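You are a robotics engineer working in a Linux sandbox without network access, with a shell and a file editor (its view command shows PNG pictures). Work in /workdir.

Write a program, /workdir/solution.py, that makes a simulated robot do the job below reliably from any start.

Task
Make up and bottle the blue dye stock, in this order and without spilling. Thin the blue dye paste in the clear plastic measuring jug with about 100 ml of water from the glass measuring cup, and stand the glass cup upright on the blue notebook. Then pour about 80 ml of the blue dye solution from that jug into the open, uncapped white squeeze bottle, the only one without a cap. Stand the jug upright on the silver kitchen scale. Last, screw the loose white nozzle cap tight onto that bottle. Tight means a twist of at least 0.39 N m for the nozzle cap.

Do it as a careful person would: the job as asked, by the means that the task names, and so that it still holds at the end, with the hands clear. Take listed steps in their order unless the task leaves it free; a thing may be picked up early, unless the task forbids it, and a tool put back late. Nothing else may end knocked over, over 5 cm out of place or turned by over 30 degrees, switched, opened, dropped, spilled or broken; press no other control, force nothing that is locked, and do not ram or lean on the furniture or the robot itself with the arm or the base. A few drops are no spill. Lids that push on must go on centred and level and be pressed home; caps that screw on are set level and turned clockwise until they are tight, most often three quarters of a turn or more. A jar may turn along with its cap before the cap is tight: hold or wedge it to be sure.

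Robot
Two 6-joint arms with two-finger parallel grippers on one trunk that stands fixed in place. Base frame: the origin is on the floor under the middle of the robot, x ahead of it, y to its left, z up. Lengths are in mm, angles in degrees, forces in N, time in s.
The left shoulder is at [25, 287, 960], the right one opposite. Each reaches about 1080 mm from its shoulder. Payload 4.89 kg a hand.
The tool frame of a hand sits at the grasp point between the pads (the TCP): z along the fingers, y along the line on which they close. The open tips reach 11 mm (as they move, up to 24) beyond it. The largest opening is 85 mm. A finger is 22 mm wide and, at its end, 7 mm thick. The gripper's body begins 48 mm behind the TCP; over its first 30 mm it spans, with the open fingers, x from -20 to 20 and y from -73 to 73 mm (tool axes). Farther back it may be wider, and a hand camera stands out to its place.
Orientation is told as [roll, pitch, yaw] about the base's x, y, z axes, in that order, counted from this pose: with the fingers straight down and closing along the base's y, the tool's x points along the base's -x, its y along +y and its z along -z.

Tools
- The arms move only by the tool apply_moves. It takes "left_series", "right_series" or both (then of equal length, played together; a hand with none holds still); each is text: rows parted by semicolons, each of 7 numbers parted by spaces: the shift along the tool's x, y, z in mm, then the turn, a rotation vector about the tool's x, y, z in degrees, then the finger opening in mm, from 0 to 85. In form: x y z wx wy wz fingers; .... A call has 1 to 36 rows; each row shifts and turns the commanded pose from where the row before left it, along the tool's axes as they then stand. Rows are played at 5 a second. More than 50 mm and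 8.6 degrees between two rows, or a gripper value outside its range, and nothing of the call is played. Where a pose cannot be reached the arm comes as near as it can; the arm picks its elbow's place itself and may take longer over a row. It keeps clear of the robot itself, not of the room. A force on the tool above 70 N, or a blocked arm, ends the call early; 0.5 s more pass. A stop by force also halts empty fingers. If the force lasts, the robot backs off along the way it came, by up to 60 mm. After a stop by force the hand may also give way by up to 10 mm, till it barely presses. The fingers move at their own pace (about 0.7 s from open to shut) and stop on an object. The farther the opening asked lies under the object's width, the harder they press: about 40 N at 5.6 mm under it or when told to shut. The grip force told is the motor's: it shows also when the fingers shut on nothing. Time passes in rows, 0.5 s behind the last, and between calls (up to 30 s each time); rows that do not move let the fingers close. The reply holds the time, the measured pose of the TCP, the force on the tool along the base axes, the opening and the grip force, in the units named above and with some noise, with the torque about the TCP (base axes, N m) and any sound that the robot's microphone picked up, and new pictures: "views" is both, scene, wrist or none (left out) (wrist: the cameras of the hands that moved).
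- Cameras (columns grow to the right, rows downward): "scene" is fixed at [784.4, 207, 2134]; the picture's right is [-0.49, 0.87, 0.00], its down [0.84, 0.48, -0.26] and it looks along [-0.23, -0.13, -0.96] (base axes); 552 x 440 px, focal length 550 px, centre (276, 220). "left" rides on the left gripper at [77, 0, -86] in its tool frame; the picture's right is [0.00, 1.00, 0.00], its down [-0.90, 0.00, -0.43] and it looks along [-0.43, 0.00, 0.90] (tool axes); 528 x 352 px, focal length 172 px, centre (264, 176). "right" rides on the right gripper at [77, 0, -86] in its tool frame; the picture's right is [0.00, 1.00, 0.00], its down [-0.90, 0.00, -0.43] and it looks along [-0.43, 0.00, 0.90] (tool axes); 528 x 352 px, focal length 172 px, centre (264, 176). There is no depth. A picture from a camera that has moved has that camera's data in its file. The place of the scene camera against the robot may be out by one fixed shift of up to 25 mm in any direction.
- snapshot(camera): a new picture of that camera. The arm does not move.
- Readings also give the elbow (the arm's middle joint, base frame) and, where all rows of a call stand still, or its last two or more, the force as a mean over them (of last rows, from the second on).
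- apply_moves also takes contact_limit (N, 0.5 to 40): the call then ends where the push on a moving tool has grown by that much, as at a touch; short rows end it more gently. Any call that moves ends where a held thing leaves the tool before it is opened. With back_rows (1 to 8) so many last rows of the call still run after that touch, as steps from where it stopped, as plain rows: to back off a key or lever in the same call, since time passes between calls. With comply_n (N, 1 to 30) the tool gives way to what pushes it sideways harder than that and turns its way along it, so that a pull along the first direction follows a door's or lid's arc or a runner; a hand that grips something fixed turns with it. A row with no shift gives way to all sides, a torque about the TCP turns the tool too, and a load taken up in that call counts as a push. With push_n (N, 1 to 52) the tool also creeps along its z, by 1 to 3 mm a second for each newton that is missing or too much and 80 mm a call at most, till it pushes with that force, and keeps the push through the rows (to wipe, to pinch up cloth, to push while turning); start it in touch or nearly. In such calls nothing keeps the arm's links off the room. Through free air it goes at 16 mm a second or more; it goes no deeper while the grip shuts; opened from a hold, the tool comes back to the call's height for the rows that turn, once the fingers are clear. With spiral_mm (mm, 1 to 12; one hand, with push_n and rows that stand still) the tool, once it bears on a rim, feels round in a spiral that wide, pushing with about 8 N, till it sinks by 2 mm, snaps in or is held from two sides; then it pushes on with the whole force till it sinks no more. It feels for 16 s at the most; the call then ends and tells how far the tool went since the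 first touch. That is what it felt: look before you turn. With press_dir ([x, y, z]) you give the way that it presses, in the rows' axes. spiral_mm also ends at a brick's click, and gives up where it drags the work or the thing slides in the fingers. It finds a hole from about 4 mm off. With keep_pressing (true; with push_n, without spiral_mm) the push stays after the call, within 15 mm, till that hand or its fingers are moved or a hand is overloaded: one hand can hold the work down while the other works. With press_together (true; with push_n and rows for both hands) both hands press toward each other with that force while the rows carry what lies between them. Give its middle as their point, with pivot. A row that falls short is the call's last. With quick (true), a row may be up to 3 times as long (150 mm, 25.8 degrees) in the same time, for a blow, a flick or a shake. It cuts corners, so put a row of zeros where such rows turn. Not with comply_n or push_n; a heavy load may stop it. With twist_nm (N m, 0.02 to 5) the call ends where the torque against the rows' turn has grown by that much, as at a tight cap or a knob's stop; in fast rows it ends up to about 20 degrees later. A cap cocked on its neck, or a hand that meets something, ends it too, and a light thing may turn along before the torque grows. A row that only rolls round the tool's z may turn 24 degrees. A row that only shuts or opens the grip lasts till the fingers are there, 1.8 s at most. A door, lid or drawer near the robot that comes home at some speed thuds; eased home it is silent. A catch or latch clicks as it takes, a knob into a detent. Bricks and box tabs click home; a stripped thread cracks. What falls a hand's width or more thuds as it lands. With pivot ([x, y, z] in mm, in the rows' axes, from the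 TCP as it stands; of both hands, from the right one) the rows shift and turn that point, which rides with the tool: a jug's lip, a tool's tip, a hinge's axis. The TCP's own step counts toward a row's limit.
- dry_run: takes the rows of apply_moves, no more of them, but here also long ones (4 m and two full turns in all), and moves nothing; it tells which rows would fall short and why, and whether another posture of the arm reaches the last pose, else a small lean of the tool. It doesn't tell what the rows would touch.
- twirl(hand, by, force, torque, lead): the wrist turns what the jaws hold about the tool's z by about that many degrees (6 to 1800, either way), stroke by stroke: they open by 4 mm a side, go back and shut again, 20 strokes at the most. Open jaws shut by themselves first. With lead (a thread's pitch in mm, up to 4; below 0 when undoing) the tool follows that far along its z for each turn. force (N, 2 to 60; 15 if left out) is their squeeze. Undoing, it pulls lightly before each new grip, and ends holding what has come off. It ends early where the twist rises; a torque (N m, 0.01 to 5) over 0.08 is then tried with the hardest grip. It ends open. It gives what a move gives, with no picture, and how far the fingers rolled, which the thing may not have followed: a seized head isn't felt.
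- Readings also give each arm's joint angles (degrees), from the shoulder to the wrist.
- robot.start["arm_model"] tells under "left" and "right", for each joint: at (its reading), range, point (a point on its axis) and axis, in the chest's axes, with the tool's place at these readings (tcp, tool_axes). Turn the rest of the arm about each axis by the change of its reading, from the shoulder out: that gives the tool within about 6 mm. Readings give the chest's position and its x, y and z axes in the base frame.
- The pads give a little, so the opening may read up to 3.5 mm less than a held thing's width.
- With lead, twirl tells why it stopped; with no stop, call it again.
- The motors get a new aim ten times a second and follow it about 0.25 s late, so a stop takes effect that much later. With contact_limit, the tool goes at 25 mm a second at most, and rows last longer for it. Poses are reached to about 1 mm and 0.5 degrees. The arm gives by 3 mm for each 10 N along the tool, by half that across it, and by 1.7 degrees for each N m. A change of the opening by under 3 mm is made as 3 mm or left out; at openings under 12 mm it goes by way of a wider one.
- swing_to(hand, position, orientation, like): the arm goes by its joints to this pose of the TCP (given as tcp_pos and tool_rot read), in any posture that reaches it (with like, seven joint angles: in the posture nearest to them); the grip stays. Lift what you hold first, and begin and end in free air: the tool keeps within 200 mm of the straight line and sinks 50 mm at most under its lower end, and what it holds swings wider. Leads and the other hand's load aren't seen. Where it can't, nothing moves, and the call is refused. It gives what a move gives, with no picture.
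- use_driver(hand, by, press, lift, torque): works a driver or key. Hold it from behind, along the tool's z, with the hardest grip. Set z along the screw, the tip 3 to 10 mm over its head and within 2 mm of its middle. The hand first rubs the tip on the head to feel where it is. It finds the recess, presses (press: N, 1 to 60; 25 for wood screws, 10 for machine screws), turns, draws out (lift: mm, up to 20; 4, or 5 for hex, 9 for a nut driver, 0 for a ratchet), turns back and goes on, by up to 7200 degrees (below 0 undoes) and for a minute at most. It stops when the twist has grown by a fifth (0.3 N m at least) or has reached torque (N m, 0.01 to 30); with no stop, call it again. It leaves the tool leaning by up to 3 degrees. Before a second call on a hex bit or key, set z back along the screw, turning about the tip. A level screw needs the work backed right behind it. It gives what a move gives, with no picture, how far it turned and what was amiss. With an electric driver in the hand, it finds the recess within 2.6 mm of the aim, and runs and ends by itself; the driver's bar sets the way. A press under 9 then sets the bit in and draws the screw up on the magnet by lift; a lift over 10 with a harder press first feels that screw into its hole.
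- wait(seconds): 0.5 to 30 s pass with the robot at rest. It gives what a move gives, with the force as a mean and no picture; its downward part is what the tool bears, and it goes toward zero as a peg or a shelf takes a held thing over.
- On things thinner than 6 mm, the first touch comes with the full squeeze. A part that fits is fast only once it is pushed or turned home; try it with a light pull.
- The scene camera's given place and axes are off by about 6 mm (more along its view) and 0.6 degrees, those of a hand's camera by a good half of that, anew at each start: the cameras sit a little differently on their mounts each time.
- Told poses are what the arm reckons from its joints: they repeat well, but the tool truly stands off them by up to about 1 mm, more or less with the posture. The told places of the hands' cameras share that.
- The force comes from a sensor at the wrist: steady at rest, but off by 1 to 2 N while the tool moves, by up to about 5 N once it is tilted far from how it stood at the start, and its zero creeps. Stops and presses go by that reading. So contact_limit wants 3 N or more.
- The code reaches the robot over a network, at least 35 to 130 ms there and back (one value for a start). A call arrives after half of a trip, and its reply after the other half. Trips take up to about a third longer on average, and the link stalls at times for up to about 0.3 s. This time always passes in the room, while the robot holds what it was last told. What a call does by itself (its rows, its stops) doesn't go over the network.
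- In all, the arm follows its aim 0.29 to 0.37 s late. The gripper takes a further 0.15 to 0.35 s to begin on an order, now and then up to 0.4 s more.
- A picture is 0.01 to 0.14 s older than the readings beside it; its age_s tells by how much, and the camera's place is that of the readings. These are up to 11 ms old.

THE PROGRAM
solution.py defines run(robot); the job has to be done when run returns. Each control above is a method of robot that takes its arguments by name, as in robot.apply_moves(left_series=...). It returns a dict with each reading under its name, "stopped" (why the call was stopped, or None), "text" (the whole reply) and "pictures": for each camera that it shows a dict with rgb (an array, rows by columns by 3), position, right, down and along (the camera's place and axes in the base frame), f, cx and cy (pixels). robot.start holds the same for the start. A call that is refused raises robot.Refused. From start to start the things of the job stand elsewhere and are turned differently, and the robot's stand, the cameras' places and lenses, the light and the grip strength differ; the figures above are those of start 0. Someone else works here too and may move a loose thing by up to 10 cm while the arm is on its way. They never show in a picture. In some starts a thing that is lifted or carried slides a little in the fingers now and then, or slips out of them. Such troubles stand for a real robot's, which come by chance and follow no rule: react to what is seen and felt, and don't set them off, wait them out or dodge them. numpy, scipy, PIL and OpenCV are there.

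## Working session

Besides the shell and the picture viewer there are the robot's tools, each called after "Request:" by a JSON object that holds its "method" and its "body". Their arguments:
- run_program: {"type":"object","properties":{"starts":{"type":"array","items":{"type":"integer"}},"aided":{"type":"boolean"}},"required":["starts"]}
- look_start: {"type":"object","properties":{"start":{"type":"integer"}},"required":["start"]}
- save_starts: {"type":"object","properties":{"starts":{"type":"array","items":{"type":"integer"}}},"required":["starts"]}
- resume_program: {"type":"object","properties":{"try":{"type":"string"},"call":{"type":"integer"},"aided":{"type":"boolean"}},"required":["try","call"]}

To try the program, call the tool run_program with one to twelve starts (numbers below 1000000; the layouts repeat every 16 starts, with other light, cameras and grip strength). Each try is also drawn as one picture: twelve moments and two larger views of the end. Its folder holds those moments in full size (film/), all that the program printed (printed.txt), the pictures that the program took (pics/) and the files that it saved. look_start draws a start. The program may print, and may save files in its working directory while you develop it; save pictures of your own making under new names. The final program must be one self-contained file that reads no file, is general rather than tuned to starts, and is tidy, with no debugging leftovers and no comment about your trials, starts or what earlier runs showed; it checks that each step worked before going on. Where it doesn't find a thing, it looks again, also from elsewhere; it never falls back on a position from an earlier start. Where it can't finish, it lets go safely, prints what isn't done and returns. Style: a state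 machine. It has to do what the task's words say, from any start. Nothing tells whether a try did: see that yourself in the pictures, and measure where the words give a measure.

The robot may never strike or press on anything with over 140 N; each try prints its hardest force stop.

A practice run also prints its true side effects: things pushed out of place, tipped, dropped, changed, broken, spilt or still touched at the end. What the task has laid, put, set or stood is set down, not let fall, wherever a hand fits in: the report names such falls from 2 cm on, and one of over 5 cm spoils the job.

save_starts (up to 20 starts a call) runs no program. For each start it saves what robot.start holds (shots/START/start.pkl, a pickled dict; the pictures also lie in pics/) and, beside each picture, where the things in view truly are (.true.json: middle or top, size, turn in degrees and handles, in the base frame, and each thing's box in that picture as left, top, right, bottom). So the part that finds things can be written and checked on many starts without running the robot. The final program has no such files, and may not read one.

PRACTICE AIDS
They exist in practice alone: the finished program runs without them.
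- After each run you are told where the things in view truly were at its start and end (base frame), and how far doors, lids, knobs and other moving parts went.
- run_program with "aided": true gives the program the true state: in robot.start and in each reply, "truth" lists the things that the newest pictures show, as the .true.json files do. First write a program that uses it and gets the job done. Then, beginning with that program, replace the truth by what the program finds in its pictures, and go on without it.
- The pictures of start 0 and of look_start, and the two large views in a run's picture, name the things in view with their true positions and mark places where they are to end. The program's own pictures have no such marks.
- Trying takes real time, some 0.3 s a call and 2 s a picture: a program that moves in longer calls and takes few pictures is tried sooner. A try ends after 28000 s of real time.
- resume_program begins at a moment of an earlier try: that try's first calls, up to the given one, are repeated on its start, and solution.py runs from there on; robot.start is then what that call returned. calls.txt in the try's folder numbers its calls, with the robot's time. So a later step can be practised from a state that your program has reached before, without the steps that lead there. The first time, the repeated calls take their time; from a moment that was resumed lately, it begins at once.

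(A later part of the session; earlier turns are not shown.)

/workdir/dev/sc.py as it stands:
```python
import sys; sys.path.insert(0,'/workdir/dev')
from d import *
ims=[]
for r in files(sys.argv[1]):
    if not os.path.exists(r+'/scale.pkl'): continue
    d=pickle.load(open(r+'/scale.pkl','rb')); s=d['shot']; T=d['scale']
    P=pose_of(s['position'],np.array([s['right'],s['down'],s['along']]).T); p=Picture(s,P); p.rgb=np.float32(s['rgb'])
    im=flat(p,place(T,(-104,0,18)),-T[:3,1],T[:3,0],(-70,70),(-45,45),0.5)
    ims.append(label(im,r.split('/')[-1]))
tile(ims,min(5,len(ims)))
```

```bash
cd /workdir; sed -n 1,345p src/c_task.py
```

```text
# ---------------------------------------------------------------- the work cell

POSTS = {
    "cup": lambda pose: vessel_posts(CUP, pose),
    "jug": lambda pose: vessel_posts(JUG, pose),
    "bottle": bottle_posts,
    "cap": lambda pose: [post(pose[:3, 3], CAP_RADIUS, pose[2, 3] + CAP_HEIGHT)],
    "notebook": lambda pose: [],
    "scale": lambda pose: [],
}
TOPS = {"notebook": NOTEBOOK_HEIGHT, "scale": SCALE_HEIGHT, "jug": JUG.height, "cup": CUP.height,
        "bottle": BOTTLE_HEIGHT, "cap": CAP_HEIGHT}
RESTS = {"notebook": (75, 104), "scale": (91, 84)}      # half the sizes of the tops on which things can stand
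WORK_AREA = (730, 50, COUNTER), (260, 640)              # its middle, and how far it reaches along x and y
CUP_SPHERES, JUG_SPHERES = vessel_spheres(CUP), vessel_spheres(JUG)
SCREENS = {"cup": CUP_SPHERES, "jug": np.array([[0, 0, 10, JUG.foot]]), "cap": CAP_SPHERES}    # what blocks the view
NOTHING = np.array([[0.0, 0.0, -1e4, 0.0]])             # a sphere that is in nobody's way
# Overviews for the left hand (the right one mirrors them): x, y, height, yaw and lean of the tool.
OVERVIEWS = ([(660, 420, 1260, 0, 6), (700, 400, 1240, -90, 8), (740, 120, 1230, 0, -4)],
             [(560, 520, 1230, 0, 0), (780, 220, 1210, -45, 0), (620, 140, 1230, 0, 20)])


def viewpoints(target, sights, distances, leans=(0, 20), rolls=range(0, 360, 30)):
    """Tool poses from which the hand's camera has a target in the free part of its picture, along
    sights (heading and dip).  The later a distance or lean stands in its list, the higher its cost."""
    poses, costs = [], []
    for sight, (i, distance), (j, lean) in itertools.product(sights, enumerate(distances), enumerate(leans)):
        aim = shift(*target) @ turn("z", sight[0]) @ turn("y", 90 + sight[1]) @ shift(0, 0, -distance)
        mount = turn("y", lean) @ shift(*-CAMERA)
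        poses += [aim @ turn("z", roll) @ mount for roll in rolls]
        costs += [25.0 * i + 8.0 * j] * len(rolls)
    return np.array(poses), np.array(costs)


def spots_on(centre, load):
    """Tool poses that stand a load upright on a point, turned every way."""
    return np.array([shift(*centre) @ turn("z", yaw) @ load.grasp for yaw in range(0, 360, 15)])


def cheapest(choices, costs, what):
    """The possible choices, the cheapest first."""
    ranked = [choices[i] for i in np.argsort(costs) if np.isfinite(costs[i])]
    if not ranked:
        raise Trouble(f"no way to {what}")
    return ranked


class Cell:
    """The robot, and what it knows of the things around it."""

    def __init__(self, robot):
        self.robot, self.readings = robot, dict(robot.start)
        self.arms = {hand: Arm(self, hand) for hand in HANDS}
        self.last_aim = None    # the arm that was sent somewhere last, and the pose
        self.mounts = dict.fromkeys(HANDS, NOMINAL_MOUNT)
        self.finger_views = {hand: [] for hand in HANDS}
        self.things = {}        # the poses of the things of the job that are found and not in a hand
        self.origins = {}       # where each thing was picked up
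        self.capped = []        # the poses of the other bottles
        self.doubts = {}        # for a thing, the last pose that a second look did not bear out
        self.mirages = []       # names and poses of things that were not found on a closer look

    def call(self, method, **arguments):
        try:
            reply = getattr(self.robot, method)(**arguments)
        except self.robot.Refused as refusal:
            raise Trouble(f"{method} was refused: {refusal}") from None
        self.readings.update(reply)
        return reply

    def holder(self, name):
        return next((arm for arm in self.arms.values() if arm.load and arm.load.name == name), None)

    def top_of(self, name):
        return place(self.things[name], (0, 0, TOPS[name]))

    def posts(self, ignore=()):
        groups = [POSTS[name](pose) for name, pose in self.things.items() if name not in ignore]
        return sum(groups + [bottle_posts(pose, CAPPED_HEIGHT) for pose in self.capped], [])

    def obstacles(self, ignore=()):
        """The known things, and wide posts for whatever may stand behind and beside those of the job."""
        known = [pose[:2, 3] for pose in (*self.things.values(), *self.origins.values())]
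        if not known:
            return self.posts(ignore)
        right, (back, left) = np.min(known, 0)[1] - 110, np.max(known, 0) + 110
        back, top = max(back, min((pose[0, 3] for pose in self.capped), default=0)), COUNTER + TALL
        return self.posts(ignore) + [post((back + 3000, 0), 3000, top), post((back - 100, max(left, 560) + 200), 200, top),
                                     post((back - 100, min(right, -560) - 200), 200, top)]

    # -- seeing

    def picture(self, arm):
        """A new picture of a hand's camera.  The first ones with open fingers tell how the camera sits."""
        picture, views = Picture(self.call("snapshot", camera=arm.hand)["pictures"][arm.hand]), self.finger_views[arm.hand]
        if arm.opening > 84 and len(views) < 8:
            views.append(picture)
            self.mounts[arm.hand] = true_mount(views)
        picture.pose = arm.pose @ self.mounts[arm.hand]
        return picture

    def view(self, arm, depth):
        """A new picture in which the parts of the robot up to a depth are blanked out."""
        picture = self.picture(arm)
        spheres = np.vstack([each.spheres(load=each.load and each.load._replace(spheres=SCREENS[each.load.name]))
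                             for each in self.arms.values()])
        picture.hide(spheres[norm(spheres[:, :3] - picture.eye, axis=1) < depth])
        return picture

    def overview(self, arm, views):
        """Pictures of the counter from high above it."""
        side, shots = 1 if arm.hand == "left" else -1, []
        for x, y, z, yaw, lean in views:
            arm.travel([standing(x, side * y, side * yaw, z) @ turn("y", lean) @ DOWN], floor=COUNTER + TALL - 20)
            shots.append((self.view(arm, 300), arm.pose))
        arm.park()
        for picture, tool in shots:
            picture.pose = tool @ self.mounts[arm.hand]
        return [picture for picture, _ in shots]

    def search(self, name, pictures, spots, belief=None):
        """The pose at which pictures show a thing standing near one of some spots, or None."""
        spots[:, 2] = COUNTER
        for rest in set(RESTS) & set(self.things) - {name}:
            spots[(np.abs(place(inv(self.things[rest]), spots)[:, :2]) < RESTS[rest]).all(1), 2] += TOPS[rest]
        if name not in RESTS:
            spots = spots[gap_to_posts(spots[:, None], 10, self.posts((name, "cap"))) > 0]
        found = sightings(pictures, LOOKS[name], spots, 4 if belief is None else 2, belief)
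        found = [(score - 0.15 * sum(kind == name and apart(pose, mirage) < 30 for kind, mirage in self.mirages), pose)
                 for score, pose in found if score > LOOKS[name].least]
        return max(found, key=lambda sighting: sighting[0])[1] if found else None

    def survey(self, views):
        """Look over the counter for the things that are not found yet, and for those to keep clear of."""
        pictures = [picture for arm in self.arms.values() for picture in self.overview(arm, views)]
        self.capped += [pose for pose in capped_bottles(pictures) if all(apart(pose, other) > 25 for other in self.capped)]
        for name in TOPS:
            pose = self.things[name] if name in self.things else self.search(name, pictures, grid(*WORK_AREA, LOOKS[name].step + 2))
            if pose is not None:
                self.things[name] = pose

    def spot(self, name, arm, reach=130.0):
        """The pose at which a hand's camera sees a thing near where it is believed to be, or None."""
        belief, depth = self.things[name], norm(place(arm.pose, CAMERA) - self.top_of(name)) + 40
        return self.search(name, [self.view(arm, depth)], grid(belief[:3, 3], (reach, reach), LOOKS[name].step), belief)

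    def confirm(self, name, arm, tolerance, turned=180):
        """Check that a thing is still where it was, within a distance and an angle, and correct its place
        across the line of sight.  A place that has been doubted once and found again is not doubted anew."""
        belief, pose = self.things[name], self.spot(name, arm)
        if pose is not None:
            across = np.cross(UP, belief[:3, 3] - place(arm.pose, CAMERA))
            aside = (pose - belief)[:3, 3] @ across * across / (across @ across + 1e-6)
            if max(norm(aside), apart(pose, belief) / 3) < tolerance and abs(wrap(yaw_of(pose) - yaw_of(belief))) <= turned:
                self.things[name] = shift(*aside) @ belief
                return
        if name not in self.doubts or apart(belief, self.doubts[name]) > 5:
            self.doubts[name], self.things[name] = belief, belief if pose is None else pose
            raise Trouble(f"the {name} is not where it was seen")

    def inspect(self, name, arm):
        """Find out exactly where a thing stands, from close above it; where it does not show, look from higher up."""
        close, far = (130, 165, 200, 240, 290), (280, 240, 200)
        distances = close
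        for _ in range(5):
            poses, costs = viewpoints(self.top_of(name), [(0, 90)], distances)
            costs += arm.strain(poses, floor=COUNTER + CAPPED_HEIGHT - 60) + arm.effort(poses)
            arm.travel(cheapest(poses, costs, f"look at the {name}")[:8])
            belief, pose = self.things[name], self.spot(name, arm, 130 if distances is close else 200)
            if pose is None and distances is far:
                break
            self.things[name] = belief if pose is None else pose
            if pose is not None and distances is close and apart(pose, belief) < 20:
                return pose
            distances = far if pose is None else close
        self.mirages.append((name, self.things.pop(name)))
        raise Trouble(f"the {name} is not found")

    def scout(self, name, arm):
        """Carry the load upright to where the hand's camera sees a thing past it, and check that it is there."""
        centre, picture = self.top_of(name), self.view(arm, 250)
        poses = np.concatenate([spots_on(centre + reach * heading(angle) + height * UP, arm.load)
                                for angle in range(0, 360, 45) for reach, height in ((90, 140), (160, 90), (230, 150))])
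        outline = place(self.things[name], np.vstack([curve.points for curve in LOOKS[name].curves]))
        hidden = np.isnan(picture.values("bright", np.array([place(arm.pose @ inv(pose), outline) for pose in poses])))
        costs = 200 * hidden.mean(1) + norm(poses[:, :3, 3] - centre, axis=1) / 10 + arm.strain(poses) + arm.effort(poses)
        arm.travel(cheapest(poses, costs, f"look at the {name}")[:8])
        self.confirm(name, arm, 10)

    def regauge(self, arm):
        """See how the load lies in the hand now."""
        grasp, _ = slipped(self.picture(arm), arm.load.name, arm.pose, arm.load.grasp)
        arm.load = arm.load._replace(grasp=grasp)


# ---------------------------------------------------------------- ways to hold things

def grasp_along(point, yaw, dip, roll=0.0):
    """The tool at a point, its fingers along a heading and dipped; with no roll, the camera is below."""
    return shift(*point) @ turn("z", yaw) @ turn("y", 90 + dip) @ turn("z", roll)


def cap_grasp(yaw, lean):
    """Fingers around the cap's skirt, their tips just clear of what the cap stands on."""
    height = fingertip(2 * CAP_RADIUS) * math.cos(math.radians(lean)) + 11 * math.sin(math.radians(abs(lean))) + 1.5
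    return standing(0, 0, yaw, CAP_SKIRT / 2) @ turn("y", lean) @ shift(0, 0, height - CAP_SKIRT / 2) @ DOWN


STRAP = shift(-88.5, 0, 76) @ turn("y", 2.8)      # on the upright part of the jug's handle
# For each thing its loads, each with a cost.  The cup is held by its wall from above, the jug by
# its handle from above or from the side.
LOADS = {
    "cup": [(abs(skew) * 0.8, Load("cup", CUP_SPHERES, standing(0, 0, side + skew, 68) @ DOWN, 78.5, 85))
            for skew in range(-48, 49, 12) for side in (0, 180)],
    "jug": [(abs(lean), Load("jug", JUG_SPHERES, standing(-79, 0, 180, 100) @ turn("y", lean) @ DOWN, 22.8, 50))
            for lean in (0, -10, 10, -20, 20)]
    + [(80 + abs(dip - 25), Load("jug", JUG_SPHERES, STRAP @ grasp_along((0, 0, 0), side, dip, 180) @ shift(0, 0, -14), 6.0, 22))
       for dip in (12, 25, 38) for side in (90, -90)],
    "cap": [(3 * abs(lean), Load("cap", CAP_SPHERES, cap_grasp(yaw, lean), 2 * CAP_RADIUS, 58))
            for lean in (0, 8, -8, 15, -15, 22, -22) for yaw in range(0, 360, 15)],
}
UPRIGHT_CAP = LOADS["cap"][0][1]
APPROACH = 45.0     # the fingers come in on a thing from so far back


# ---------------------------------------------------------------- pouring

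@dataclass
class Pour:
    """One pouring step, and the account of how much has run over."""
    source: str
    vessel: Vessel
    target: str
    volume: float
    mouth: float        # the height of the lip's path, in the target's frame
    back: float         # how far the lip stays before the middle of the target's mouth
    edge: float         # the radius of that mouth
    tilts: tuple        # from a tilt at which nothing runs yet to one that empties the vessel
    content: Callable   # reads the volume in the target from a picture
    sight: tuple        # from where to watch: the height looked at, dips and distances
    base: float         # what the target holds at first
    stock: float        # about what the source still holds,
    doubt: float        # and by how much that may be off
    poured: float = 0.0
    outset: tuple = ()  # as the vessel begins to tilt: the target's reading, the volume poured and the stock
    readings: tuple = ()    # since then: pairs of the volume seen to have run, and the tilt

    def pose(self, target, angle, tilt):
        """The vessel as it pours along a heading, its lip as low as the near edge of the mouth allows."""
        vessel = self.vessel
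        lean = min(math.radians(tilt) + math.atan2(vessel.lip - vessel.foot, vessel.height), math.pi / 2)
        lip = place(target, (0, 0, self.mouth + (self.edge - self.back) / math.tan(lean))) - self.back * heading(angle)
        return shift(*lip) @ turn("z", angle) @ turn("y", tilt) @ shift(-vessel.lip, 0, -vessel.lip_height)

    def stages(self, target, angle):
        """The vessel as it waits above the mouth, and then at ever larger tilts."""
        return np.array([raised(self.pose(target, angle, self.tilts[0] - 3), 20)]
                        + [self.pose(target, angle, tilt) for tilt in self.tilts])

    def yield_at(self, tilt):
        """ml for each degree of tilt."""
        return max(1.5, (holds(self.vessel, tilt - 1) - holds(self.vessel, tilt + 3)) / 4)

    def next_tilt(self, tilt):
        """A tilt that lets a part of the missing volume run out."""
        drain = max(holds(self.vessel, tilt) - self.stock - 20, 0) + np.clip(0.7 * (self.volume - self.poured), 3, 22)
        return min(tilt + min(drain / self.yield_at(tilt), 8), self.tilts[-1])

    def begin(self, seen):
        """Open the account with a reading of the target from the present point of view."""
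        expected = self.base + self.poured
        self.outset, self.readings = (seen if abs(seen - expected) < 15 else expected, self.poured, self.stock), ()

    def account(self, seen, tilt):
        """Enter a reading of the target, and tell whether it agrees with the others.  The vessel's shape
        gives what it keeps at each tilt; what it held is fitted to the readings, of which the later
        ones count more and an odd one does not count."""
        zero, poured, stock = self.outset
        if seen > 0 or self.poured < 10:
            self.readings += ((seen - zero, tilt),)
        odds = np.linspace(-1, 1, 141)
        stocks, cost = stock + self.doubt * odds, 1.5 * odds ** 2
        for age, (gain, then) in enumerate(reversed(self.readings)):
            miss = (np.maximum(0, stocks - holds(self.vessel, then)) - gain) ** 2
            cost += 0.65 ** age * miss / (miss + 100)
        gain = max(0.0, stocks[cost.argmin()] - holds(self.vessel, tilt))
        self.poured, self.stock = poured + gain, stocks[cost.argmin()] - gain
        return abs(seen - zero - gain) < 7


# ---------------------------------------------------------------- the job

Step = namedtuple("Step", "words thing state pour rest")


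class Job:
    """The state machine.  Each state does one step, checks it, and returns the next state."""

    def __init__(self, robot):
        self.cell = Cell(robot)
        self.things, self.arms = self.cell.things, list(self.cell.arms.values())
        self.water = Pour("cup", CUP, "jug", WATER_ML, mouth=JUG.height + 14, back=25, edge=JUG.rim + 4,
                          tilts=(22, 42, 62, 82), content=jug_content, sight=(45, (40, 33, 57), (220, 270, 320)),
                          base=PASTE_ML, stock=160, doubt=70)
        self.dye = Pour("jug", JUG, "bottle", DYE_ML, mouth=BOTTLE_HEIGHT + 6, back=6, edge=NECK_RADIUS,
                        tilts=(48, 58, 68, 77), content=bottle_content, sight=(95, (15, 25, 35), (230, 280, 330)),
                        base=0, stock=PASTE_ML + WATER_ML, doubt=50)
        self.steps = [
            Step("thin the paste with water", "cup", self.pour, self.water, "notebook"),
            Step("stand the glass cup on the notebook", "cup", self.stand, None, "notebook"),
            Step("pour the dye into the bottle", "jug", self.pour, self.dye, "scale"),
            Step("stand the jug on the scale", "jug", self.stand, None, "scale"),
            Step("screw the cap tight onto the bottle", "cap", self.seat_cap, None, "bottle")]
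        self.failures = Counter()       # by the number of steps that were left
        self.overviews = itertools.cycle(OVERVIEWS)
        self.turner = None              # while the cap is on the bottle: the arm that has set it there
        self.turned = 0.0               # and how far it has turned it

    def run(self):
        state = self.choose
        while state:
            try:
                state = state()
            except Trouble as trouble:
                print(f"{state.__name__}: {trouble}")
                arm, aim = self.cell.last_aim
                arm.misses.append(aim)
                self.failures[len(self.steps)] += 1
                state = self.recover if self.failures[len(self.steps)] < 8 else self.give_up

    # -- weighing the options

    def pour_costs(self, arm, load, pour):
        """Headings, and for each the cost of pouring that way."""
        angles, target = np.arange(-180, 180, 10), self.things[pour.target]
        poses = np.concatenate([pour.stages(target, angle) for angle in angles]) @ load.grasp
        costs = arm.strain(poses, load=load, ignore=(load.name, pour.target), avoid=NOTHING)
        costs[gap_to_posts(*arm.body(poses, load=load), POSTS[pour.target](target)) < 0] = np.inf
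        joints = np.nan_to_num(posture(arm.hand, poses)[0]).reshape(len(angles), -1, 6)
        smooth = np.abs(np.diff(joints, axis=1)).max((1, 2)) < 60
        return angles, np.where(smooth, costs.reshape(len(angles), -1).max(1), np.inf)

    def spot_costs(self, arm, load, centre, rest):
```

```bash
cd /workdir; sed -n 346,680p src/c_task.py
```

```text
        """Tool poses that set a load down on a point, and the cost of each."""
        spots = spots_on(centre, load)
        room = dict(load=load, opening=load.opening, ignore=(load.name, rest), floor=COUNTER - 15, avoid=NOTHING)
        ways = (spots, raised(spots, 45), spots @ shift(0, 0, -70))
        return spots, np.max([arm.strain(way, **room) for way in ways], axis=0)

    def load_cost(self, arm, load, step):
        """The cost of taking a thing in a certain way and doing with it what is left to do."""
        grasp = self.things[load.name] @ load.grasp
        way = np.array([grasp, grasp @ shift(0, 0, -APPROACH), raised(grasp, CLUTTER)])
        cost = arm.strain(way, opening=load.opening, ignore=(load.name,), floor=COUNTER - 25, avoid=NOTHING).max()
        if not np.isfinite(cost):
            return cost
        cost += arm.effort(way[:1])[0] / 2
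        resting = self.spot_costs(arm, load, self.cell.top_of(step.rest), step.rest)[1].min()
        if step.pour:   # a hand that can pour but does not reach the resting place leaves that to the other
            return cost + self.pour_costs(arm, load, step.pour)[1].min() + min(resting, 120)
        return cost + resting

    # -- handling

    def take(self, arm, load):
        """Move in on a thing, grip it and lift it clear of the low things around it."""
        name = load.name
        if arm.order != load.opening:
            arm.grip(load.opening)
        arm.travel([self.things[name] @ load.grasp @ shift(0, 0, -APPROACH)], floor=COUNTER + 10)
        self.cell.confirm(name, arm, 5, turned=12)
        goal = self.things[name] @ load.grasp
        if arm.gaps(line(arm.pose, goal), ignore=(name,), floor=COUNTER - 25).min() < 1:
            raise Trouble(f"no room for the fingers at the {name}")
        arm.settle(goal @ shift(0, 0, -APPROACH))
        arm.spread = load.opening
        if arm.move(goal, GENTLE, touch=4):
            raise Trouble(f"the fingers met something on the way to the {name}")
        arm.grip(0)
        if abs(arm.opening - load.width) > 4:
            raise Trouble(f"the fingers did not close on the {name}")
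        arm.load = load._replace(width=arm.opening)
        self.cell.origins[name] = self.things.pop(name)
        arm.move(raised(goal, CLUTTER + 5), GENTLE)
        self.cell.regauge(arm)

    def carry(self, arm, centre, rest):
        """Bring the load upright above a point, turned as it suits the arm."""
        spots, costs = self.spot_costs(arm, arm.load, centre, rest)
        spots = cheapest(spots, costs + arm.effort(spots), f"set the {arm.load.name} down")
        arm.travel([raised(spot, CLUTTER + 5) for spot in spots[:10]])

    def set_down(self, arm, centre):
        """Lower the load on a point until it stands, and let go."""
        name, yaw = arm.load.name, yaw_of(arm.held_pose)
        for height in (30, 12):
            arm.move(raised(shift(*centre) @ turn("z", yaw) @ arm.load.grasp, height), GENTLE)
            self.cell.regauge(arm)
        goal = shift(*centre) @ turn("z", yaw) @ arm.load.grasp
        if not (arm.move(raised(goal, 8), (3, 1.5), touch=4) or arm.move(raised(goal, -10), (2, 1), touch=4)):
            arm.move(raised(goal, CLUTTER), GENTLE)
            raise Trouble(f"the {name} does not come to stand")
        arm.let_go()
        self.things[name] = standing(*self.things[name][:2, 3], yaw, centre[2])

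    def put_back(self, arm):
        centre = self.cell.origins[arm.load.name][:3, 3]
        self.carry(arm, centre, None)
        self.set_down(arm, centre)

    def tilt_back(self, arm, pour):
        """Turn a pouring vessel about its lip until nothing runs, and lift it off the mouth."""
        lip = shift(pour.vessel.lip, 0, pour.vessel.lip_height)
        about, angle = arm.held_pose @ lip, tilt_of(arm.held_pose) - pour.tilts[0]
        if angle > 0:
            arm.follow(np.array([raised(about @ turn("y", -angle * t), 22 * t) @ inv(lip) @ arm.load.grasp
                                 for t in np.linspace(0, 1, 8)[1:]]), (10, 3.5))
            arm.move(raised(arm.pose, 15), CARRY)

    def take_post(self, watcher, pour, angle, stages):
        """Bring the free hand's camera to where it sees the target from the side of the pour, out of
        the way of the arm that pours."""
        height, dips, distances = pour.sight
        target, worker = place(self.things[pour.target], (0, 0, height)), watcher.other
        swept = worker.spheres(stages)
        offs = list(itertools.product((90, -90, 70, -70, 110, -110, 50, -50, 130, -130, 25, -25), range(len(dips))))
        poses, costs = viewpoints(target, [(angle + 180 + off, dips[k]) for off, k in offs], distances,
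                                  leans=(10, 20), rolls=range(0, 360, 45))
        costs += np.repeat([abs(abs(off) - 90) / 2 + 10 * k for off, k in offs], len(poses) // len(offs))
        lines = target + np.linspace(0.3, 1, 12)[:, None] * (poses[:, :3, :3] @ CAMERA + poses[:, :3, 3] - target)[:, None]
        costs[gap_to_posts(lines, 25.0, self.cell.obstacles((pour.target, "cap"))) < 0] += 60
        costs[gap_to_spheres(lines, 10.0, swept) < 0] += 100
        costs += watcher.strain(poses, avoid=np.vstack([swept, worker.spheres()])) + watcher.effort(poses)
        watcher.travel(pose for pose in cheapest(poses, costs, f"watch the {pour.target}")[:20]
                       if worker.plan(stages[0], avoid=watcher.spheres(pose[None])) is not None)

    def hold_bottle(self, arm):
        """Grip the bottle from the side, below its shoulder."""
        if arm.spread:
            return
        grips, costs = [], []
        for yaw, dip, height in itertools.product(range(-180, 180, 10), (35, 25, 45), (85, 70, 100)):
            grips.append(grasp_along(place(self.things["bottle"], (0, 0, height)), yaw, dip))
            costs.append(abs(dip - 35) / 2 + abs(height - 85) / 3)
        grips, back = np.array(grips), shift(0, 0, -80)
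        turning = arm.other.spheres(spots_on(self.cell.top_of("bottle"), UPRIGHT_CAP)[::2])
        room = dict(ignore=("bottle", "cap"), floor=COUNTER + 20, avoid=turning)
        costs += np.maximum(arm.strain(grips, **room), arm.strain(grips @ back, **room)) + arm.effort(grips)
        grip = arm.travel([grip @ back for grip in cheapest(grips, costs, "hold the bottle")[:20]],
                          floor=COUNTER + 20) @ inv(back)
        self.cell.confirm("bottle", arm, 6)
        grip[:2, 3] = self.things["bottle"][:2, 3]
        arm.settle(grip @ back)
        arm.spread = 85
        if arm.move(grip, GENTLE, touch=4):
            raise Trouble("the fingers met something on the way to the bottle")
        arm.grip(2 * BOTTLE_RADIUS - 9)
        if abs(arm.opening - 2 * BOTTLE_RADIUS) > 5:
            raise Trouble("the fingers did not close on the bottle")

    def twist_cap(self, by):
        """Give the cap on the held bottle one stroke; returns why it ended early, if it did."""
        arm, around = self.turner, shift(*self.cell.top_of("bottle")) @ raised(UPRIGHT_CAP.grasp, -CAP_SUNK)
        arm.grip(UPRIGHT_CAP.opening)
        if not arm.spread:
            poses = np.array([raised(around, APPROACH) @ turn("z", angle) for angle in range(0, 360, 30)])
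            arm.travel(cheapest(poses, arm.strain(poses) + arm.effort(poses), "reach the cap"))
            arm.spread = arm.order
        arm.settle(around @ turn("z", step_between(around, arm.pose)[5]))
        arm.roll_to(by / 2)
        reply = self.cell.call("twirl", hand=arm.hand, by=by, force=15, torque=CAP_TORQUE,
                               lead=math.copysign(CAP_PITCH, by))
        self.turned += reply.get("fingers rolled", 0)
        return reply["stopped"] or ""

    def free_hands(self):
        """Take the hands that hold nothing out of the way, the higher one first."""
        idle = sorted((arm for arm in self.arms if not arm.load), key=lambda arm: -arm.pose[2, 3])
        for arm in idle:
            if arm.spread:
                arm.let_go()
        for arm in idle:
            arm.park()

    def empty_hands(self):
        """Put what is held back where it came from."""
        for arm in self.arms:
            if arm.load:
                self.put_back(arm)
                self.free_hands()

    def missing(self):
        """The things that the steps ahead need and that are not found."""
        needed = {name for step in self.steps for name in (step.thing, step.rest)}
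        return [name for name in TOPS if name in needed and name not in self.things and not self.cell.holder(name)]

    # -- states

    def choose(self):
        if not self.steps:
            return self.finish
        if self.turner:
            return self.tighten_cap
        if self.missing():
            return self.survey
        return self.steps[0].state if self.cell.holder(self.steps[0].thing) else self.fetch

    def survey(self):
        """Look over the counter with empty hands, each time from other places."""
        self.empty_hands()
        self.cell.survey(next(self.overviews))
        if self.missing():
            raise Trouble(f"not found: {', '.join(self.missing())}")
        return self.choose

    def fetch(self):
        """Pick up the thing that the next step needs, in the way that suits what is to come."""
        step = self.steps[0]
        near, far = self.arms if self.things[step.thing][1, 3] > 0 else self.arms[::-1]
        far.park()
        self.cell.inspect(step.thing, near)
        options = [(arm, load) for arm in (near, far) for _, load in LOADS[step.thing]]
        costs = [extra + cost + self.load_cost(arm, load, step)
                 for arm, extra in ((near, 0), (far, 30)) for cost, load in LOADS[step.thing]]
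        arm, load = cheapest(options, costs, f"take the {step.thing}")[0]
        arm.other.park()
        self.take(arm, load)
        return self.choose

    def pour(self):
        """Tilt the vessel over its target step by step, while the other hand's camera reads the level."""
        cell, pour = self.cell, self.steps[0].pour
        arm = cell.holder(pour.source)
        watcher, tilt = arm.other, pour.tilts[0]
        target = cell.inspect(pour.target, watcher)

        def at(tilt):
            return pour.pose(target, angle, tilt) @ arm.load.grasp

        angles, costs = self.pour_costs(arm, arm.load, pour)
        costs += arm.effort(np.array([pour.pose(target, angle, tilt) @ arm.load.grasp for angle in angles])) / 2
        for angle in cheapest(angles, costs, f"pour into the {pour.target}")[:8]:
            stages = pour.stages(target, angle) @ arm.load.grasp
            if arm.plan(stages[0], avoid=NOTHING) is not None:
                break
        else:
            raise Trouble(f"no clear way to the {pour.target}")
        self.take_post(watcher, pour, angle, stages)
        cell.confirm(pour.target, watcher, 8)
        arm.travel(stages[:1])
        cell.confirm(pour.target, watcher, 5)
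        watched, self.things[pour.target] = self.things[pour.target], target
        pour.begin(pour.content(cell.picture(watcher), watched))
        cell.regauge(arm)
        arm.move(at(tilt), GENTLE)
        for _ in range(30):
            cell.regauge(arm)
            before = min(tilt, tilt_of(arm.held_pose) + 0.5)
            tilt = pour.next_tilt(before)
            arm.follow(np.array([at(t) for t in np.linspace(before, tilt, 4)[1:]]), (4, min(1, 3 / pour.yield_at(tilt))))
            for _ in range(3):
                cell.call("wait", seconds=1.5)
                if pour.account(pour.content(cell.picture(watcher), watched), tilt):
                    break
            if pour.poured > pour.volume - 2.5 or tilt == pour.tilts[-1]:
                break
        else:
            raise Trouble(f"the {pour.source} does not tilt far enough")
        self.tilt_back(arm, pour)
        if abs(pour.poured - pour.volume) > 0.15 * pour.volume:
            print(f"{pour.poured:.0f} ml went into the {pour.target} instead of {pour.volume:.0f} ml")
        self.dye.stock = PASTE_ML + self.water.poured
        self.steps.pop(0)
        watcher.park()
        return self.choose

    def stand(self):
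        """Stand the held vessel in the middle of its resting place."""
        cell, step = self.cell, self.steps[0]
        arm = cell.holder(step.thing)
        if not np.isfinite(self.spot_costs(arm, arm.load, self.cell.top_of(step.rest), step.rest)[1]).any():
            self.put_back(arm)
            return self.choose
        cell.regauge(arm)
        cell.scout(step.rest, arm)
        self.carry(arm, cell.top_of(step.rest), step.rest)
        self.set_down(arm, cell.top_of(step.rest))
        if apart(cell.inspect(step.thing, arm), self.things[step.rest]) > 45:
            raise Trouble(f"the {step.thing} does not stand in the middle of the {step.rest}")
        self.steps.pop(0)
        return self.choose

    def seat_cap(self):
        """With the bottle held by the other hand, lower the cap level on its neck."""
        cell = self.cell
        arm = cell.holder("cap")
        arm.park()
        cell.inspect("bottle", arm.other)
        self.hold_bottle(arm.other)
        cell.inspect("bottle", arm)
        self.carry(arm, cell.top_of("bottle") - 20 * UP, "bottle")
        mouth = shift(*cell.top_of("bottle")) @ turn("z", yaw_of(arm.held_pose))
        for height in (20, 6):
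            cell.regauge(arm)
            arm.move(raised(mouth, height) @ arm.load.grasp, GENTLE)
        cell.regauge(arm)
        arm.settle(raised(mouth, 6) @ arm.load.grasp, 0.3)
        seated = arm.move(raised(mouth, -12) @ arm.load.grasp, (1, 1), touch=4)
        cell.regauge(arm)
        if seated and arm.held_pose[2, 3] > mouth[2, 3] - 3:      # it bears on the rim: feel for the neck
            height = arm.pose[2, 3]
            arm.play(np.zeros((3, 6)), push_n=8, spiral_mm=6, press_dir=list(-arm.pose[2, :3]))
            seated = arm.pose[2, 3] < height - 3 or arm.held_pose[2, 3] < mouth[2, 3] - 3
        if not seated:
            arm.move(raised(arm.pose, 40), GENTLE)
            raise Trouble("the cap does not go over the neck")
        self.things["cap"], arm.load = arm.held_pose, None
        self.turner, self.turned = arm, 0.0
        return self.tighten_cap

    def tighten_cap(self):
        """Turn the cap clockwise until the twist rises early in a stroke.  A cocked cap binds too soon."""
        self.hold_bottle(self.turner.other)
        for _ in range(9):
            before = self.turned
            if "rose to the torque" in self.twist_cap(140) and self.turned < before + 30:
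                if self.turned < 270:
                    break
                self.steps.pop(0)
                return self.choose
        return self.take_cap_off

    def take_cap_off(self):
        """Undo a cap that does not run on the thread and lift it off, to set it on anew."""
        arm = self.turner
        free = any("come off" in self.twist_cap(-140) for _ in range(5))
        arm.grip(0)
        held = abs(arm.opening - UPRIGHT_CAP.width) < 2.5
        if held and not free:
            raise Trouble("the cap is stuck before it is tight")
        self.turner = None
        del self.things["cap"]
        if not held:
            raise Trouble("the cap is not on the bottle")
        arm.load = UPRIGHT_CAP
        arm.move(raised(arm.pose, 40), GENTLE)
        raise Trouble("the cap did not run on the thread")

    def finish(self):
        self.free_hands()
        print("done")

    def recover(self):
        """Get into a safe state from which the step can be tried again."""
        pour = self.steps[0].pour if self.steps else None
        if pour and self.cell.holder(pour.source):
            self.tilt_back(self.cell.holder(pour.source), pour)
        self.free_hands()
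        if self.failures[len(self.steps)] % 3 == 0:
            self.empty_hands()
        return self.choose

    def give_up(self):
        """Put down what is held, withdraw, and tell what is not done."""
        try:
            self.recover()
            self.empty_hands()
        except Trouble as trouble:
            print(f"withdrawing: {trouble}")
        print("not done:", "; ".join(step.words for step in self.steps) or "clearing the hands")


def run(robot):
    Job(robot).run()
```

```bash
cd /workdir; ls runs/022_start66 runs/022_start66/pics | head -120; cat dev/logger.py; sed -n 1,60p runs/022_start66/log.txt | cut -c1-220
```

```text
runs/022_start66:
001_left_survey-survey-overview-view.pkl
002_left_survey-survey-overview-view.pkl
003_left_survey-survey-overview-view.pkl
004_right_survey-survey-overview-view.pkl
005_right_survey-survey-overview-view.pkl
006_right_survey-survey-overview-view.pkl
007_left_fetch-inspect-spot-view.pkl
008_left_fetch-take-confirm-spot-view.pkl
009_left_fetch-take-regauge.pkl
010_right_pour-inspect-spot-view.pkl
011_right_pour-confirm-spot-view.pkl
012_right_pour-confirm-spot-view.pkl
013_right_pour.pkl
014_left_pour-regauge.pkl
015_left_pour-regauge.pkl
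016_right_pour.pkl
017_left_pour-regauge.pkl
018_right_pour.pkl
019_left_pour-regauge.pkl
020_right_pour.pkl
021_left_pour-regauge.pkl
022_right_pour.pkl
023_left_pour-regauge.pkl
024_right_pour.pkl
025_left_pour-regauge.pkl
026_right_pour.pkl
027_left_pour-regauge.pkl
028_right_pour.pkl
029_right_pour.pkl
030_left_pour-regauge.pkl
031_right_pour.pkl
032_right_pour.pkl
033_right_pour.pkl
034_left_pour-regauge.pkl
035_right_pour.pkl
036_right_pour.pkl
037_right_pour.pkl
038_left_stand-regauge.pkl
039_left_stand-scout-view.pkl
040_left_stand-scout-confirm-spot-view.pkl
041_left_stand-set_down-regauge.pkl
042_left_stand-set_down-regauge.pkl
043_left_stand-inspect-spot-view.pkl
044_right_fetch-inspect-spot-view.pkl
045_right_fetch-take-confirm-spot-view.pkl
046_right_fetch-take-regauge.pkl
047_left_pour-inspect-spot-view.pkl
048_left_pour-confirm-spot-view.pkl
049_left_pour-confirm-spot-view.pkl
050_left_pour.pkl
051_right_pour-regauge.pkl
052_right_pour-regauge.pkl
053_left_pour.pkl
054_right_pour-regauge.pkl
055_left_pour.pkl
056_right_pour-regauge.pkl
057_left_pour.pkl
058_right_pour-regauge.pkl
059_left_pour.pkl
060_left_pour.pkl
061_left_pour.pkl
062_right_pour-regauge.pkl
063_left_pour.pkl
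064_left_pour.pkl
065_left_pour.pkl
066_right_pour-regauge.pkl
067_left_pour.pkl
068_left_pour.pkl
069_left_pour.pkl
070_right_pour-regauge.pkl
071_left_pour.pkl
072_left_pour.pkl
073_left_pour.pkl
074_right_stand-regauge.pkl
075_right_stand-scout-view.pkl
076_right_stand-scout-confirm-spot-view.pkl
077_right_stand-set_down-regauge.pkl
078_right_stand-set_down-regauge.pkl
079_right_stand-inspect-spot-view.pkl
080_left_fetch-inspect-spot-view.pkl
081_left_fetch-take-confirm-spot-view.pkl
082_left_fetch-take-regauge.pkl
083_right_seat_cap-inspect-spot-view.pkl
084_right_seat_cap-hold_bottle-confirm-spot-view.pkl
085_left_seat_cap-inspect-spot-view.pkl
086_left_seat_cap-regauge.pkl
087_left_seat_cap-regauge.pkl
088_left_seat_cap-regauge.pkl
089_left_seat_cap-regauge.pkl
calls.txt
film
film.png
log.txt
pics
printed.txt
scale.pkl
solution.py
state_000_survey.pk
state_014_fetch.pk
state_025_pour.pk
state_086_stand.pk
state_103_fetch.pk
state_115_pour.pk
state_172_stand.pk
state_191_fetch.pk
state_204_seat_cap.pk
state_248_finish.pk

runs/022_start66/pics:
000_left.json
000_left.png
000_right.json
000_right.png
000_scene.json
000_scene.png
002_left.json
002_left.png
005_left.json
005_left.png


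# ---- dev overlay: logging
import pickle, sys, time, traceback
_LOG = open('log.txt', 'w')
def log(*a):
    print(*[np.round(x, 1) if isinstance(x, (np.ndarray, float)) else x for x in a], file=_LOG, flush=True)
class _Truth:
    NAMES = {'glass measuring cup': 'cup', 'plastic measuring jug': 'jug', 'notebook': 'notebook', 'kitchen scale pan': 'scale'}
    def __init__(s): s.seen = {}; s.fresh = set()
    def update(s, things, clock):
        s.fresh = set()
        for t in things:
            n = s.NAMES.get(t['name'])
            if t['name'] in ('squeeze bottle', 'nozzle cap'):
                n = 'bottle' if t['name'] == 'squeeze bottle' else 'cap'
                if 'jug' not in s.seen: continue
                if not hasattr(s, 'off'): s.off = np.array(s.seen['jug']['centre'][:2]) - (565, -61)
                if min(norm(t['centre'][:2] - s.off - p) for p in ((902, -31), (917, 86), (907, 269), (964, 171), (978, 62))) < 12 or t['centre'][0] - s.off[0] > 930: continue
            if n and n not in s.fresh:
                s.seen[n] = t; s.fresh.add(n)
    def pose(s, n):
        t = s.seen[n]
        if n == 'scale': return standing(*t['top'][:2], t['yaw'] + 90)
        d = {'cup': 12.2, 'jug': 17.5}.get(n, 0) * heading(t['yaw'])
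        return standing(t['centre'][0] + d[0], t['centre'][1] + d[1], t['yaw'], t['foot_top_z'][0])
TRUTH = _Truth()
_call, _picture, _init, _plan = Cell.call, Cell.picture, Cell.__init__, Arm.plan
_N = Counter()
def _state():
    f = sys._getframe(); names = []
    while f.f_code.co_name != 'run': names.append(f.f_code.co_name); f = f.f_back
    return [n for n in names if not n.startswith('_') and n not in ('picture', 'call')][::-1]
def _init2(self, robot):
    _init(self, robot); TRUTH.update(robot.start.get('truth', []), 0)
_LAST = {}
def _watch(self):
    held = {a.load.name: a for a in self.arms.values() if a.load}
    for n in TRUTH.fresh:
        t = TRUTH.seen[n]
        if n in held:
            a = held[n]; h = a.held_pose
            c = place(h, {'cup': (-12.2, 0, 43), 'jug': (-17.5, 0, 56), 'cap': (0, 0, 17), 'bottle': (0, 0, 81)}[n])
            v = np.r_[(t['centre'] - c) @ h[:3, :3], t['tilt'] - tilt_of(h)]; k = n + ' held'
            if norm(v - _LAST.get(k, 0)) > 2.5:
                log('  HELD call', _N['call'], n, 'err', v, 'tilt', tilt_of(h), 'z', h[2, 3], 'w', a.opening, 'F', a.reading('wrist_force'), list(a.reading('wrist_torque'))); _LAST[k] = v
            _LAST.pop(n, None)
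        else:
            v = np.r_[t.get('centre', t.get('top')), t.get('tilt', 0)]; _LAST.pop(n + ' held', None)
            if n in _LAST and norm(v - _LAST[n]) > 2.5: log('  MOVED call', _N['call'], '/'.join(_state()), n, _LAST[n], '->', v, t['yaw'])
            if n not in _LAST or norm(v - _LAST[n]) > 2.5: _LAST[n] = v
def _call2(self, method, **kw):
    r = _call(self, method, **kw); _N['call'] += 1
    if 'truth' in r and r.get('pictures'): TRUTH.update(r['truth'], 0); _watch(self)
    st = _state()
    st = st or ['?']
    if st[0] != _N['state']: _N['state'] = st[0]; log('==', st[0], 'call', _N['call'], 't', self.readings['clock'], 'cpu', time.process_time())
    sound = [l for l in r['text'].split('\n') if 'sound' in l.lower()]
    if r['stopped'] or sound or 'out of reach' in r['text']: log('  call', _N['call'], '/'.join(st), (r['stopped'] or '')[:110], sound, [l for l in r['text'].split('\n') if 'out of reach' in l], *[self.arms[h].pose[:3, 3] for h in HANDS])
    if method == 'twirl': log('  twirl', r.get('fingers rolled'), r.get('strokes'), *[self.arms[h].pose[:3, 3] for h in HANDS])
    if 'grip' in st and max(self.readings[h + '_finger_force'] for h in HANDS) > 5: log('  grip', *[(self.readings[h + '_grip_width'], self.readings[h + '_finger_force']) for h in HANDS])
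    return r
def _picture2(self, arm):
    p = _picture(self, arm); _N['pic'] += 1; cam = arm.hand
    shot = dict(self.readings['pictures'][cam]); name = f"{_N['pic']:03d}_{cam}_{'-'.join(_state())}"
    rec = dict(shot=shot, pose=p.pose, cam=cam, truth={k: dict(v) for k, v in TRUTH.seen.items()}, fresh=set(TRUTH.fresh), all=self.readings.get('truth'),
               things=dict(self.things), tools={h: a.pose for h, a in self.arms.items()}, openings={h: a.opening for h, a in self.arms.items()},
               loads={h: a.load and (a.load.name, a.load.grasp) for h, a in self.arms.items()}, clock=self.readings['clock'], call=_N['call'])
    pickle.dump(rec, open(name + '.pkl', 'wb'))
    return p
def _plan2(self, goal, *a, **kw):
    t = time.process_time(); r = _plan(self, goal, *a, **kw); t = time.process_time() - t
    if r is None or t > 2: log('  plan', self.hand, goal[:3, 3], 'none' if r is None else len(r), 'cpu', t)
    return r
Cell.call, Cell.picture, Cell.__init__, Arm.plan = _call2, _picture2, _init2, _plan2
_run = run
def run(robot):
    try: _run(robot)
    except Exception: log(traceback.format_exc()); print('CRASH')
    log('end cpu', time.process_time(), 'calls', _N['call'], 'pics', _N['pic'])

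_account, _take, _print, _stand = Pour.account, Job.take, print, Job.set_down
def _account2(self, seen, tilt):
    r = _account(self, seen, tilt); log('  pour', self.target, 'tilt', float(tilt), 'seen', float(seen - self.outset[0] + self.outset[1]), 'poured', float(self.poured), 'stock', float(self.stock)); return r
_begin = Pour.begin
def _begin2(self, seen):
    _begin(self, seen); log('  base', float(seen))
Pour.begin = _begin2
def _take2(self, arm, load):
    log('  take', arm.hand, load.name, [i for i, (c, l) in enumerate(LOADS[load.name]) if l is load]); _take(self, arm, load)
def _stand2(self, arm, centre):
    _stand(self, arm, centre)
    if 'jug' in self.things and apart(self.things['jug'], self.things['scale']) < 60:
        self.cell.call('wait', seconds=1); r = self.cell.call('snapshot', camera='scene'); pickle.dump(dict(shot=r['pictures']['scene'], scale=self.things['scale']), open('scale.pkl', 'wb'))
def print(*a, **k):
    _print(*a, **k)
    if 'file' not in k: log('PRINT', *a)
Pour.account, Job.take, Job.set_down = _account2, _take2, _stand2

_search, _sightings, _slipped, _choose = Cell.search, sightings, slipped, Job.choose
_S = []
def sightings(*a, **k):
    _S[:] = _sightings(*a, **k); return list(_S)
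def _search2(self, name, pictures, spots, belief=None):
    r = _search(self, name, pictures, spots, belief); err = ''
    if r is not None and name in TRUTH.seen:
        T = TRUTH.pose(name); err = np.r_[(r - T)[:2, 3], wrap(yaw_of(r) - yaw_of(T)) * bool(LOOKS[name].yaws)]
    log('  see', _N['pic'], '/'.join(_state()[:-1]), name, 'NONE' if r is None else '', ' '.join('%.2f' % s for s, p in _S), 'err', err, '' if name in TRUTH.fresh else 'stale')
    return r
def slipped(picture, name, tool, grasp):
    g, s = _slipped(picture, name, tool, grasp)
    if g is not grasp or s < 0.4 or name == 'cap': log('  gauge', _N['pic'], name, '%.2f' % s, step_between(grasp, g))
    return g, s
def _dump(job, tag):
    c = job.cell
    S = dict(steps=len(job.steps), pours=[(p.base, p.stock, p.poured) for p in (job.water, job.dye)], turner=job.turner and job.turner.hand, v=2, truth=TRUTH.seen,
             cell={k: getattr(c, k) for k in ('things', 'origins', 'capped', 'mounts')}, arms={h: (a.order, a.spread, a.load and tuple(a.load)) for h, a in c.arms.items()})
    pickle.dump(S, open(f"state_{_N['call']:03d}_{tag}.pk", 'wb'))
def _restore(job, path):
    S = pickle.load(open(path, 'rb')); c = job.cell; job.steps = job.steps[len(job.steps) - max(1, S['steps'] - ('v' not in S)):]; TRUTH.seen.update(S['truth']); TRUTH.__dict__.pop('off', 0)
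    TRUTH.off = np.array(S['cell']['origins'].get('jug', S['cell']['things'].get('jug'))[:2, 3]) - (550, -70)
    for p, v in zip((job.water, job.dye), S['pours']): p.base, p.stock, p.poured = v
    for k, v in S['cell'].items(): setattr(c, k, v)
    for h, (o, s, l) in S['arms'].items(): a = c.arms[h]; a.order, a.spread, a.load = o, s, l and Load(*l); c.finger_views[h] = [None] * 8
    job.things = c.things; job.turner = S['turner'] and c.arms[S['turner']]; _N['call'] = int(path.split('state_')[1][:3]); c.call('wait', seconds=0.5)
def choose(self):
    r = _choose(self); _dump(self, r.__name__); return r
Cell.search, Job.choose = _search2, choose
== survey call 1 t 3.5 cpu 2.1
  see 6 survey notebook  0.98 0.46 0.45 0.38 err [  1.5  -4.9 179.7] 
  see 6 survey scale  0.68 0.46 0.37 0.28 err [-1.   1.  -0.2] 
  see 6 survey jug  0.71 0.21 0.19 0.17 err [ 1.5 -0.6  2.4] 
  see 6 survey cup  0.58 0.31 0.30 0.30 err [ 1.   0.5 -0.4] 
  see 6 survey bottle  0.61 0.39 0.26 0.24 err [ 2.2 -1.4  0. ] 
  see 6 survey cap  0.46 0.27 0.27 0.26 err  stale
== fetch call 15 t 65.4 cpu 37.5
  see 7 fetch/inspect cup  0.72 0.17 err [-1.  -0.  -3.6] 
  take left cup [8]
  see 8 fetch/take/confirm cup  0.44 0.25 err [-0.5  1.3 -0.8] 
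  grip (79.3, 23.9) (85.3, 0.0)
  gauge 9 cup 0.58 [-0.2  0.5  1.2  0.2 -0.4 -0.3]
== pour call 26 t 88.4 cpu 39.8
  see 10 pour/inspect jug  0.74 0.22 err [-0.4  0.2  1.3] 
  see 11 pour/confirm jug  0.73 0.31 err [ 0.2 -0.8 -2.7] 
  see 12 pour/confirm jug  0.73 0.09 err [ 0.2 -1.5 -3.9] 
  base 27.3
  pour jug tilt 30.0 seen 0.0 poured 0.0 stock 160.0
  gauge 17 cup 0.60 [ 1.1 -0.3 -1.3  0.1  1.5 -0. ]
  HELD call 44 cup err [ 3.1 -1.3 -0.4 -4.4] tilt 37.4 z 1018.6 w 79.3 F [ 0.4  0.  -3.1] [np.float64(0.09), np.float64(-0.11), np.float64(0.03)]
  pour jug tilt 37.2 seen -1.2 poured 0.0 stock 160.0
  gauge 19 cup 0.54 [ 0.1 -0.4  0.8  0.7  2.   0. ]
  HELD call 48 cup err [  7.6  -3.1  -2.1 -10.1] tilt 42.1 z 1021.5 w 78.8 F [ 0.6 -0.9 -2.7] [np.float64(0.23), np.float64(-0.12), np.float64(-0.06)]
  pour jug tilt 42.3 seen 0.0 poured 0.0 stock 157.0
  gauge 21 cup 0.50 [ 0.8 -0.2  2.   0.9  4.  -0.2]
  HELD call 52 cup err [ 10.1  -4.7  -4.3 -12.2] tilt 44.2 z 1022.9 w 78.8 F [ 1.  -0.3 -3. ] [np.float64(0.14), np.float64(-0.08), np.float64(-0.05)]
  pour jug tilt 44.5 seen 0.0 poured 0.0 stock 148.0
  gauge 23 cup 0.48 [-0.6  1.3  1.4 -1.1  1.3  0.5]
  HELD call 56 cup err [ 11.6  -3.4  -6.4 -13.8] tilt 48.8 z 1026.4 w 78.8 F [ 0.8 -0.5 -2.5] [np.float64(0.21), np.float64(-0.16), np.float64(-0.05)]
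  pour jug tilt 48.7 seen -6.0 poured 0.0 stock 129.0
  gauge 25 cup 0.40 [ 0.8  0.1  1.3 -0.4  1.   0.2]
  pour jug tilt 52.9 seen -4.8 poured 0.4 stock 108.6
  gauge 27 cup 0.41 [-0.6 -0.7  0.1 -0.4  0.5 -0.1]
  HELD call 64 cup err [ 13.5  -3.7  -7.7 -17.2] tilt 57.2 z 1033.9 w 78.8 F [ 0.8 -1.2 -2.2] [np.float64(0.27), np.float64(-0.23), np.float64(-0.12)]
  pour jug tilt 57.2 seen -1.2 poured 22.2 stock 86.8
  pour jug tilt 57.2 seen -1.2 poured 3.2 stock 86.8
  gauge 30 cup 0.36 [-0.  -0.   0.7  0.2 -0.3 -0.9]
  pour jug tilt 61.9 seen 8.5 poured 84.6 stock 65.4
  pour jug tilt 61.9 seen 8.5 poured 85.6 stock 65.4
  pour jug tilt 61.9 seen 9.7 poured 86.6 stock 65.4
  gauge 34 cup 0.30 [ 0. -0. -0. -0.  0. -0.]
  pour jug tilt 64.1 seen 25.8 poured 97.9 stock 56.1
  pour jug tilt 64.1 seen 22.1 poured 99.9 stock 56.1
  pour jug tilt 64.1 seen 23.3 poured 100.9 stock 56.1
  MOVED call 87 stand/regauge jug [ 565. -111.  956.    0.] -> [ 577. -101.  956.    0.] -149.0
== stand call 87 t 182.4 cpu 47.8
  gauge 38 cup 0.41 [ 1.1  0.5 -0.9  0.5 -1.4 -1.3]
  HELD call 92 cup err [13.9 -3.2 -7.1 18.8] tilt 0.2 z 1002.1 w 78.8 F [ 0.8 -0.5 -3.4] [np.float64(0.03), np.float64(0.12), np.float64(-0.01)]
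  see 40 stand/scout/confirm notebook  0.84 0.48 err [  2.8  -3.7 179.7] 
  gauge 41 cup 0.46 [-0.7  0.3 -1.   0.3  0.8  0. ]
  gauge 42 cup 0.51 [ 6.2  0.1 -4.1  0.1 10.7  0.4]
  call 99 stand/set_down/move/follow/play stopped in row 6 (left hand): the force on the tool changed by as much as was asked; the commanded pose now li [] [] [627.7 420.7 985. ] [ 359.3 -398.9 1199.6]
  see 43 stand/inspect cup  0.55 0.42 err [-0.4  0.6 21.5] 
== fetch call 104 t 219.8 cpu 50.3
  see 44 fetch/inspect jug  0.81 0.37 err [-0.9 -0.1 -0.7] 
  take right jug [3]
  see 45 fetch/take/confirm jug  0.72 0.21 err [-0.7 -0.3 -0.4] 
  grip (85.3, 0.0) (22.9, 23.8)
  gauge 46 jug 0.59 [ 0.1  0.2  0.4 -0.3  1.4 -0. ]
```

```bash
cd /workdir; export OMP_NUM_THREADS=1 OPENBLAS_NUM_THREADS=1; python3 dev/sc.py '022*'
```

```text
(no output)
```

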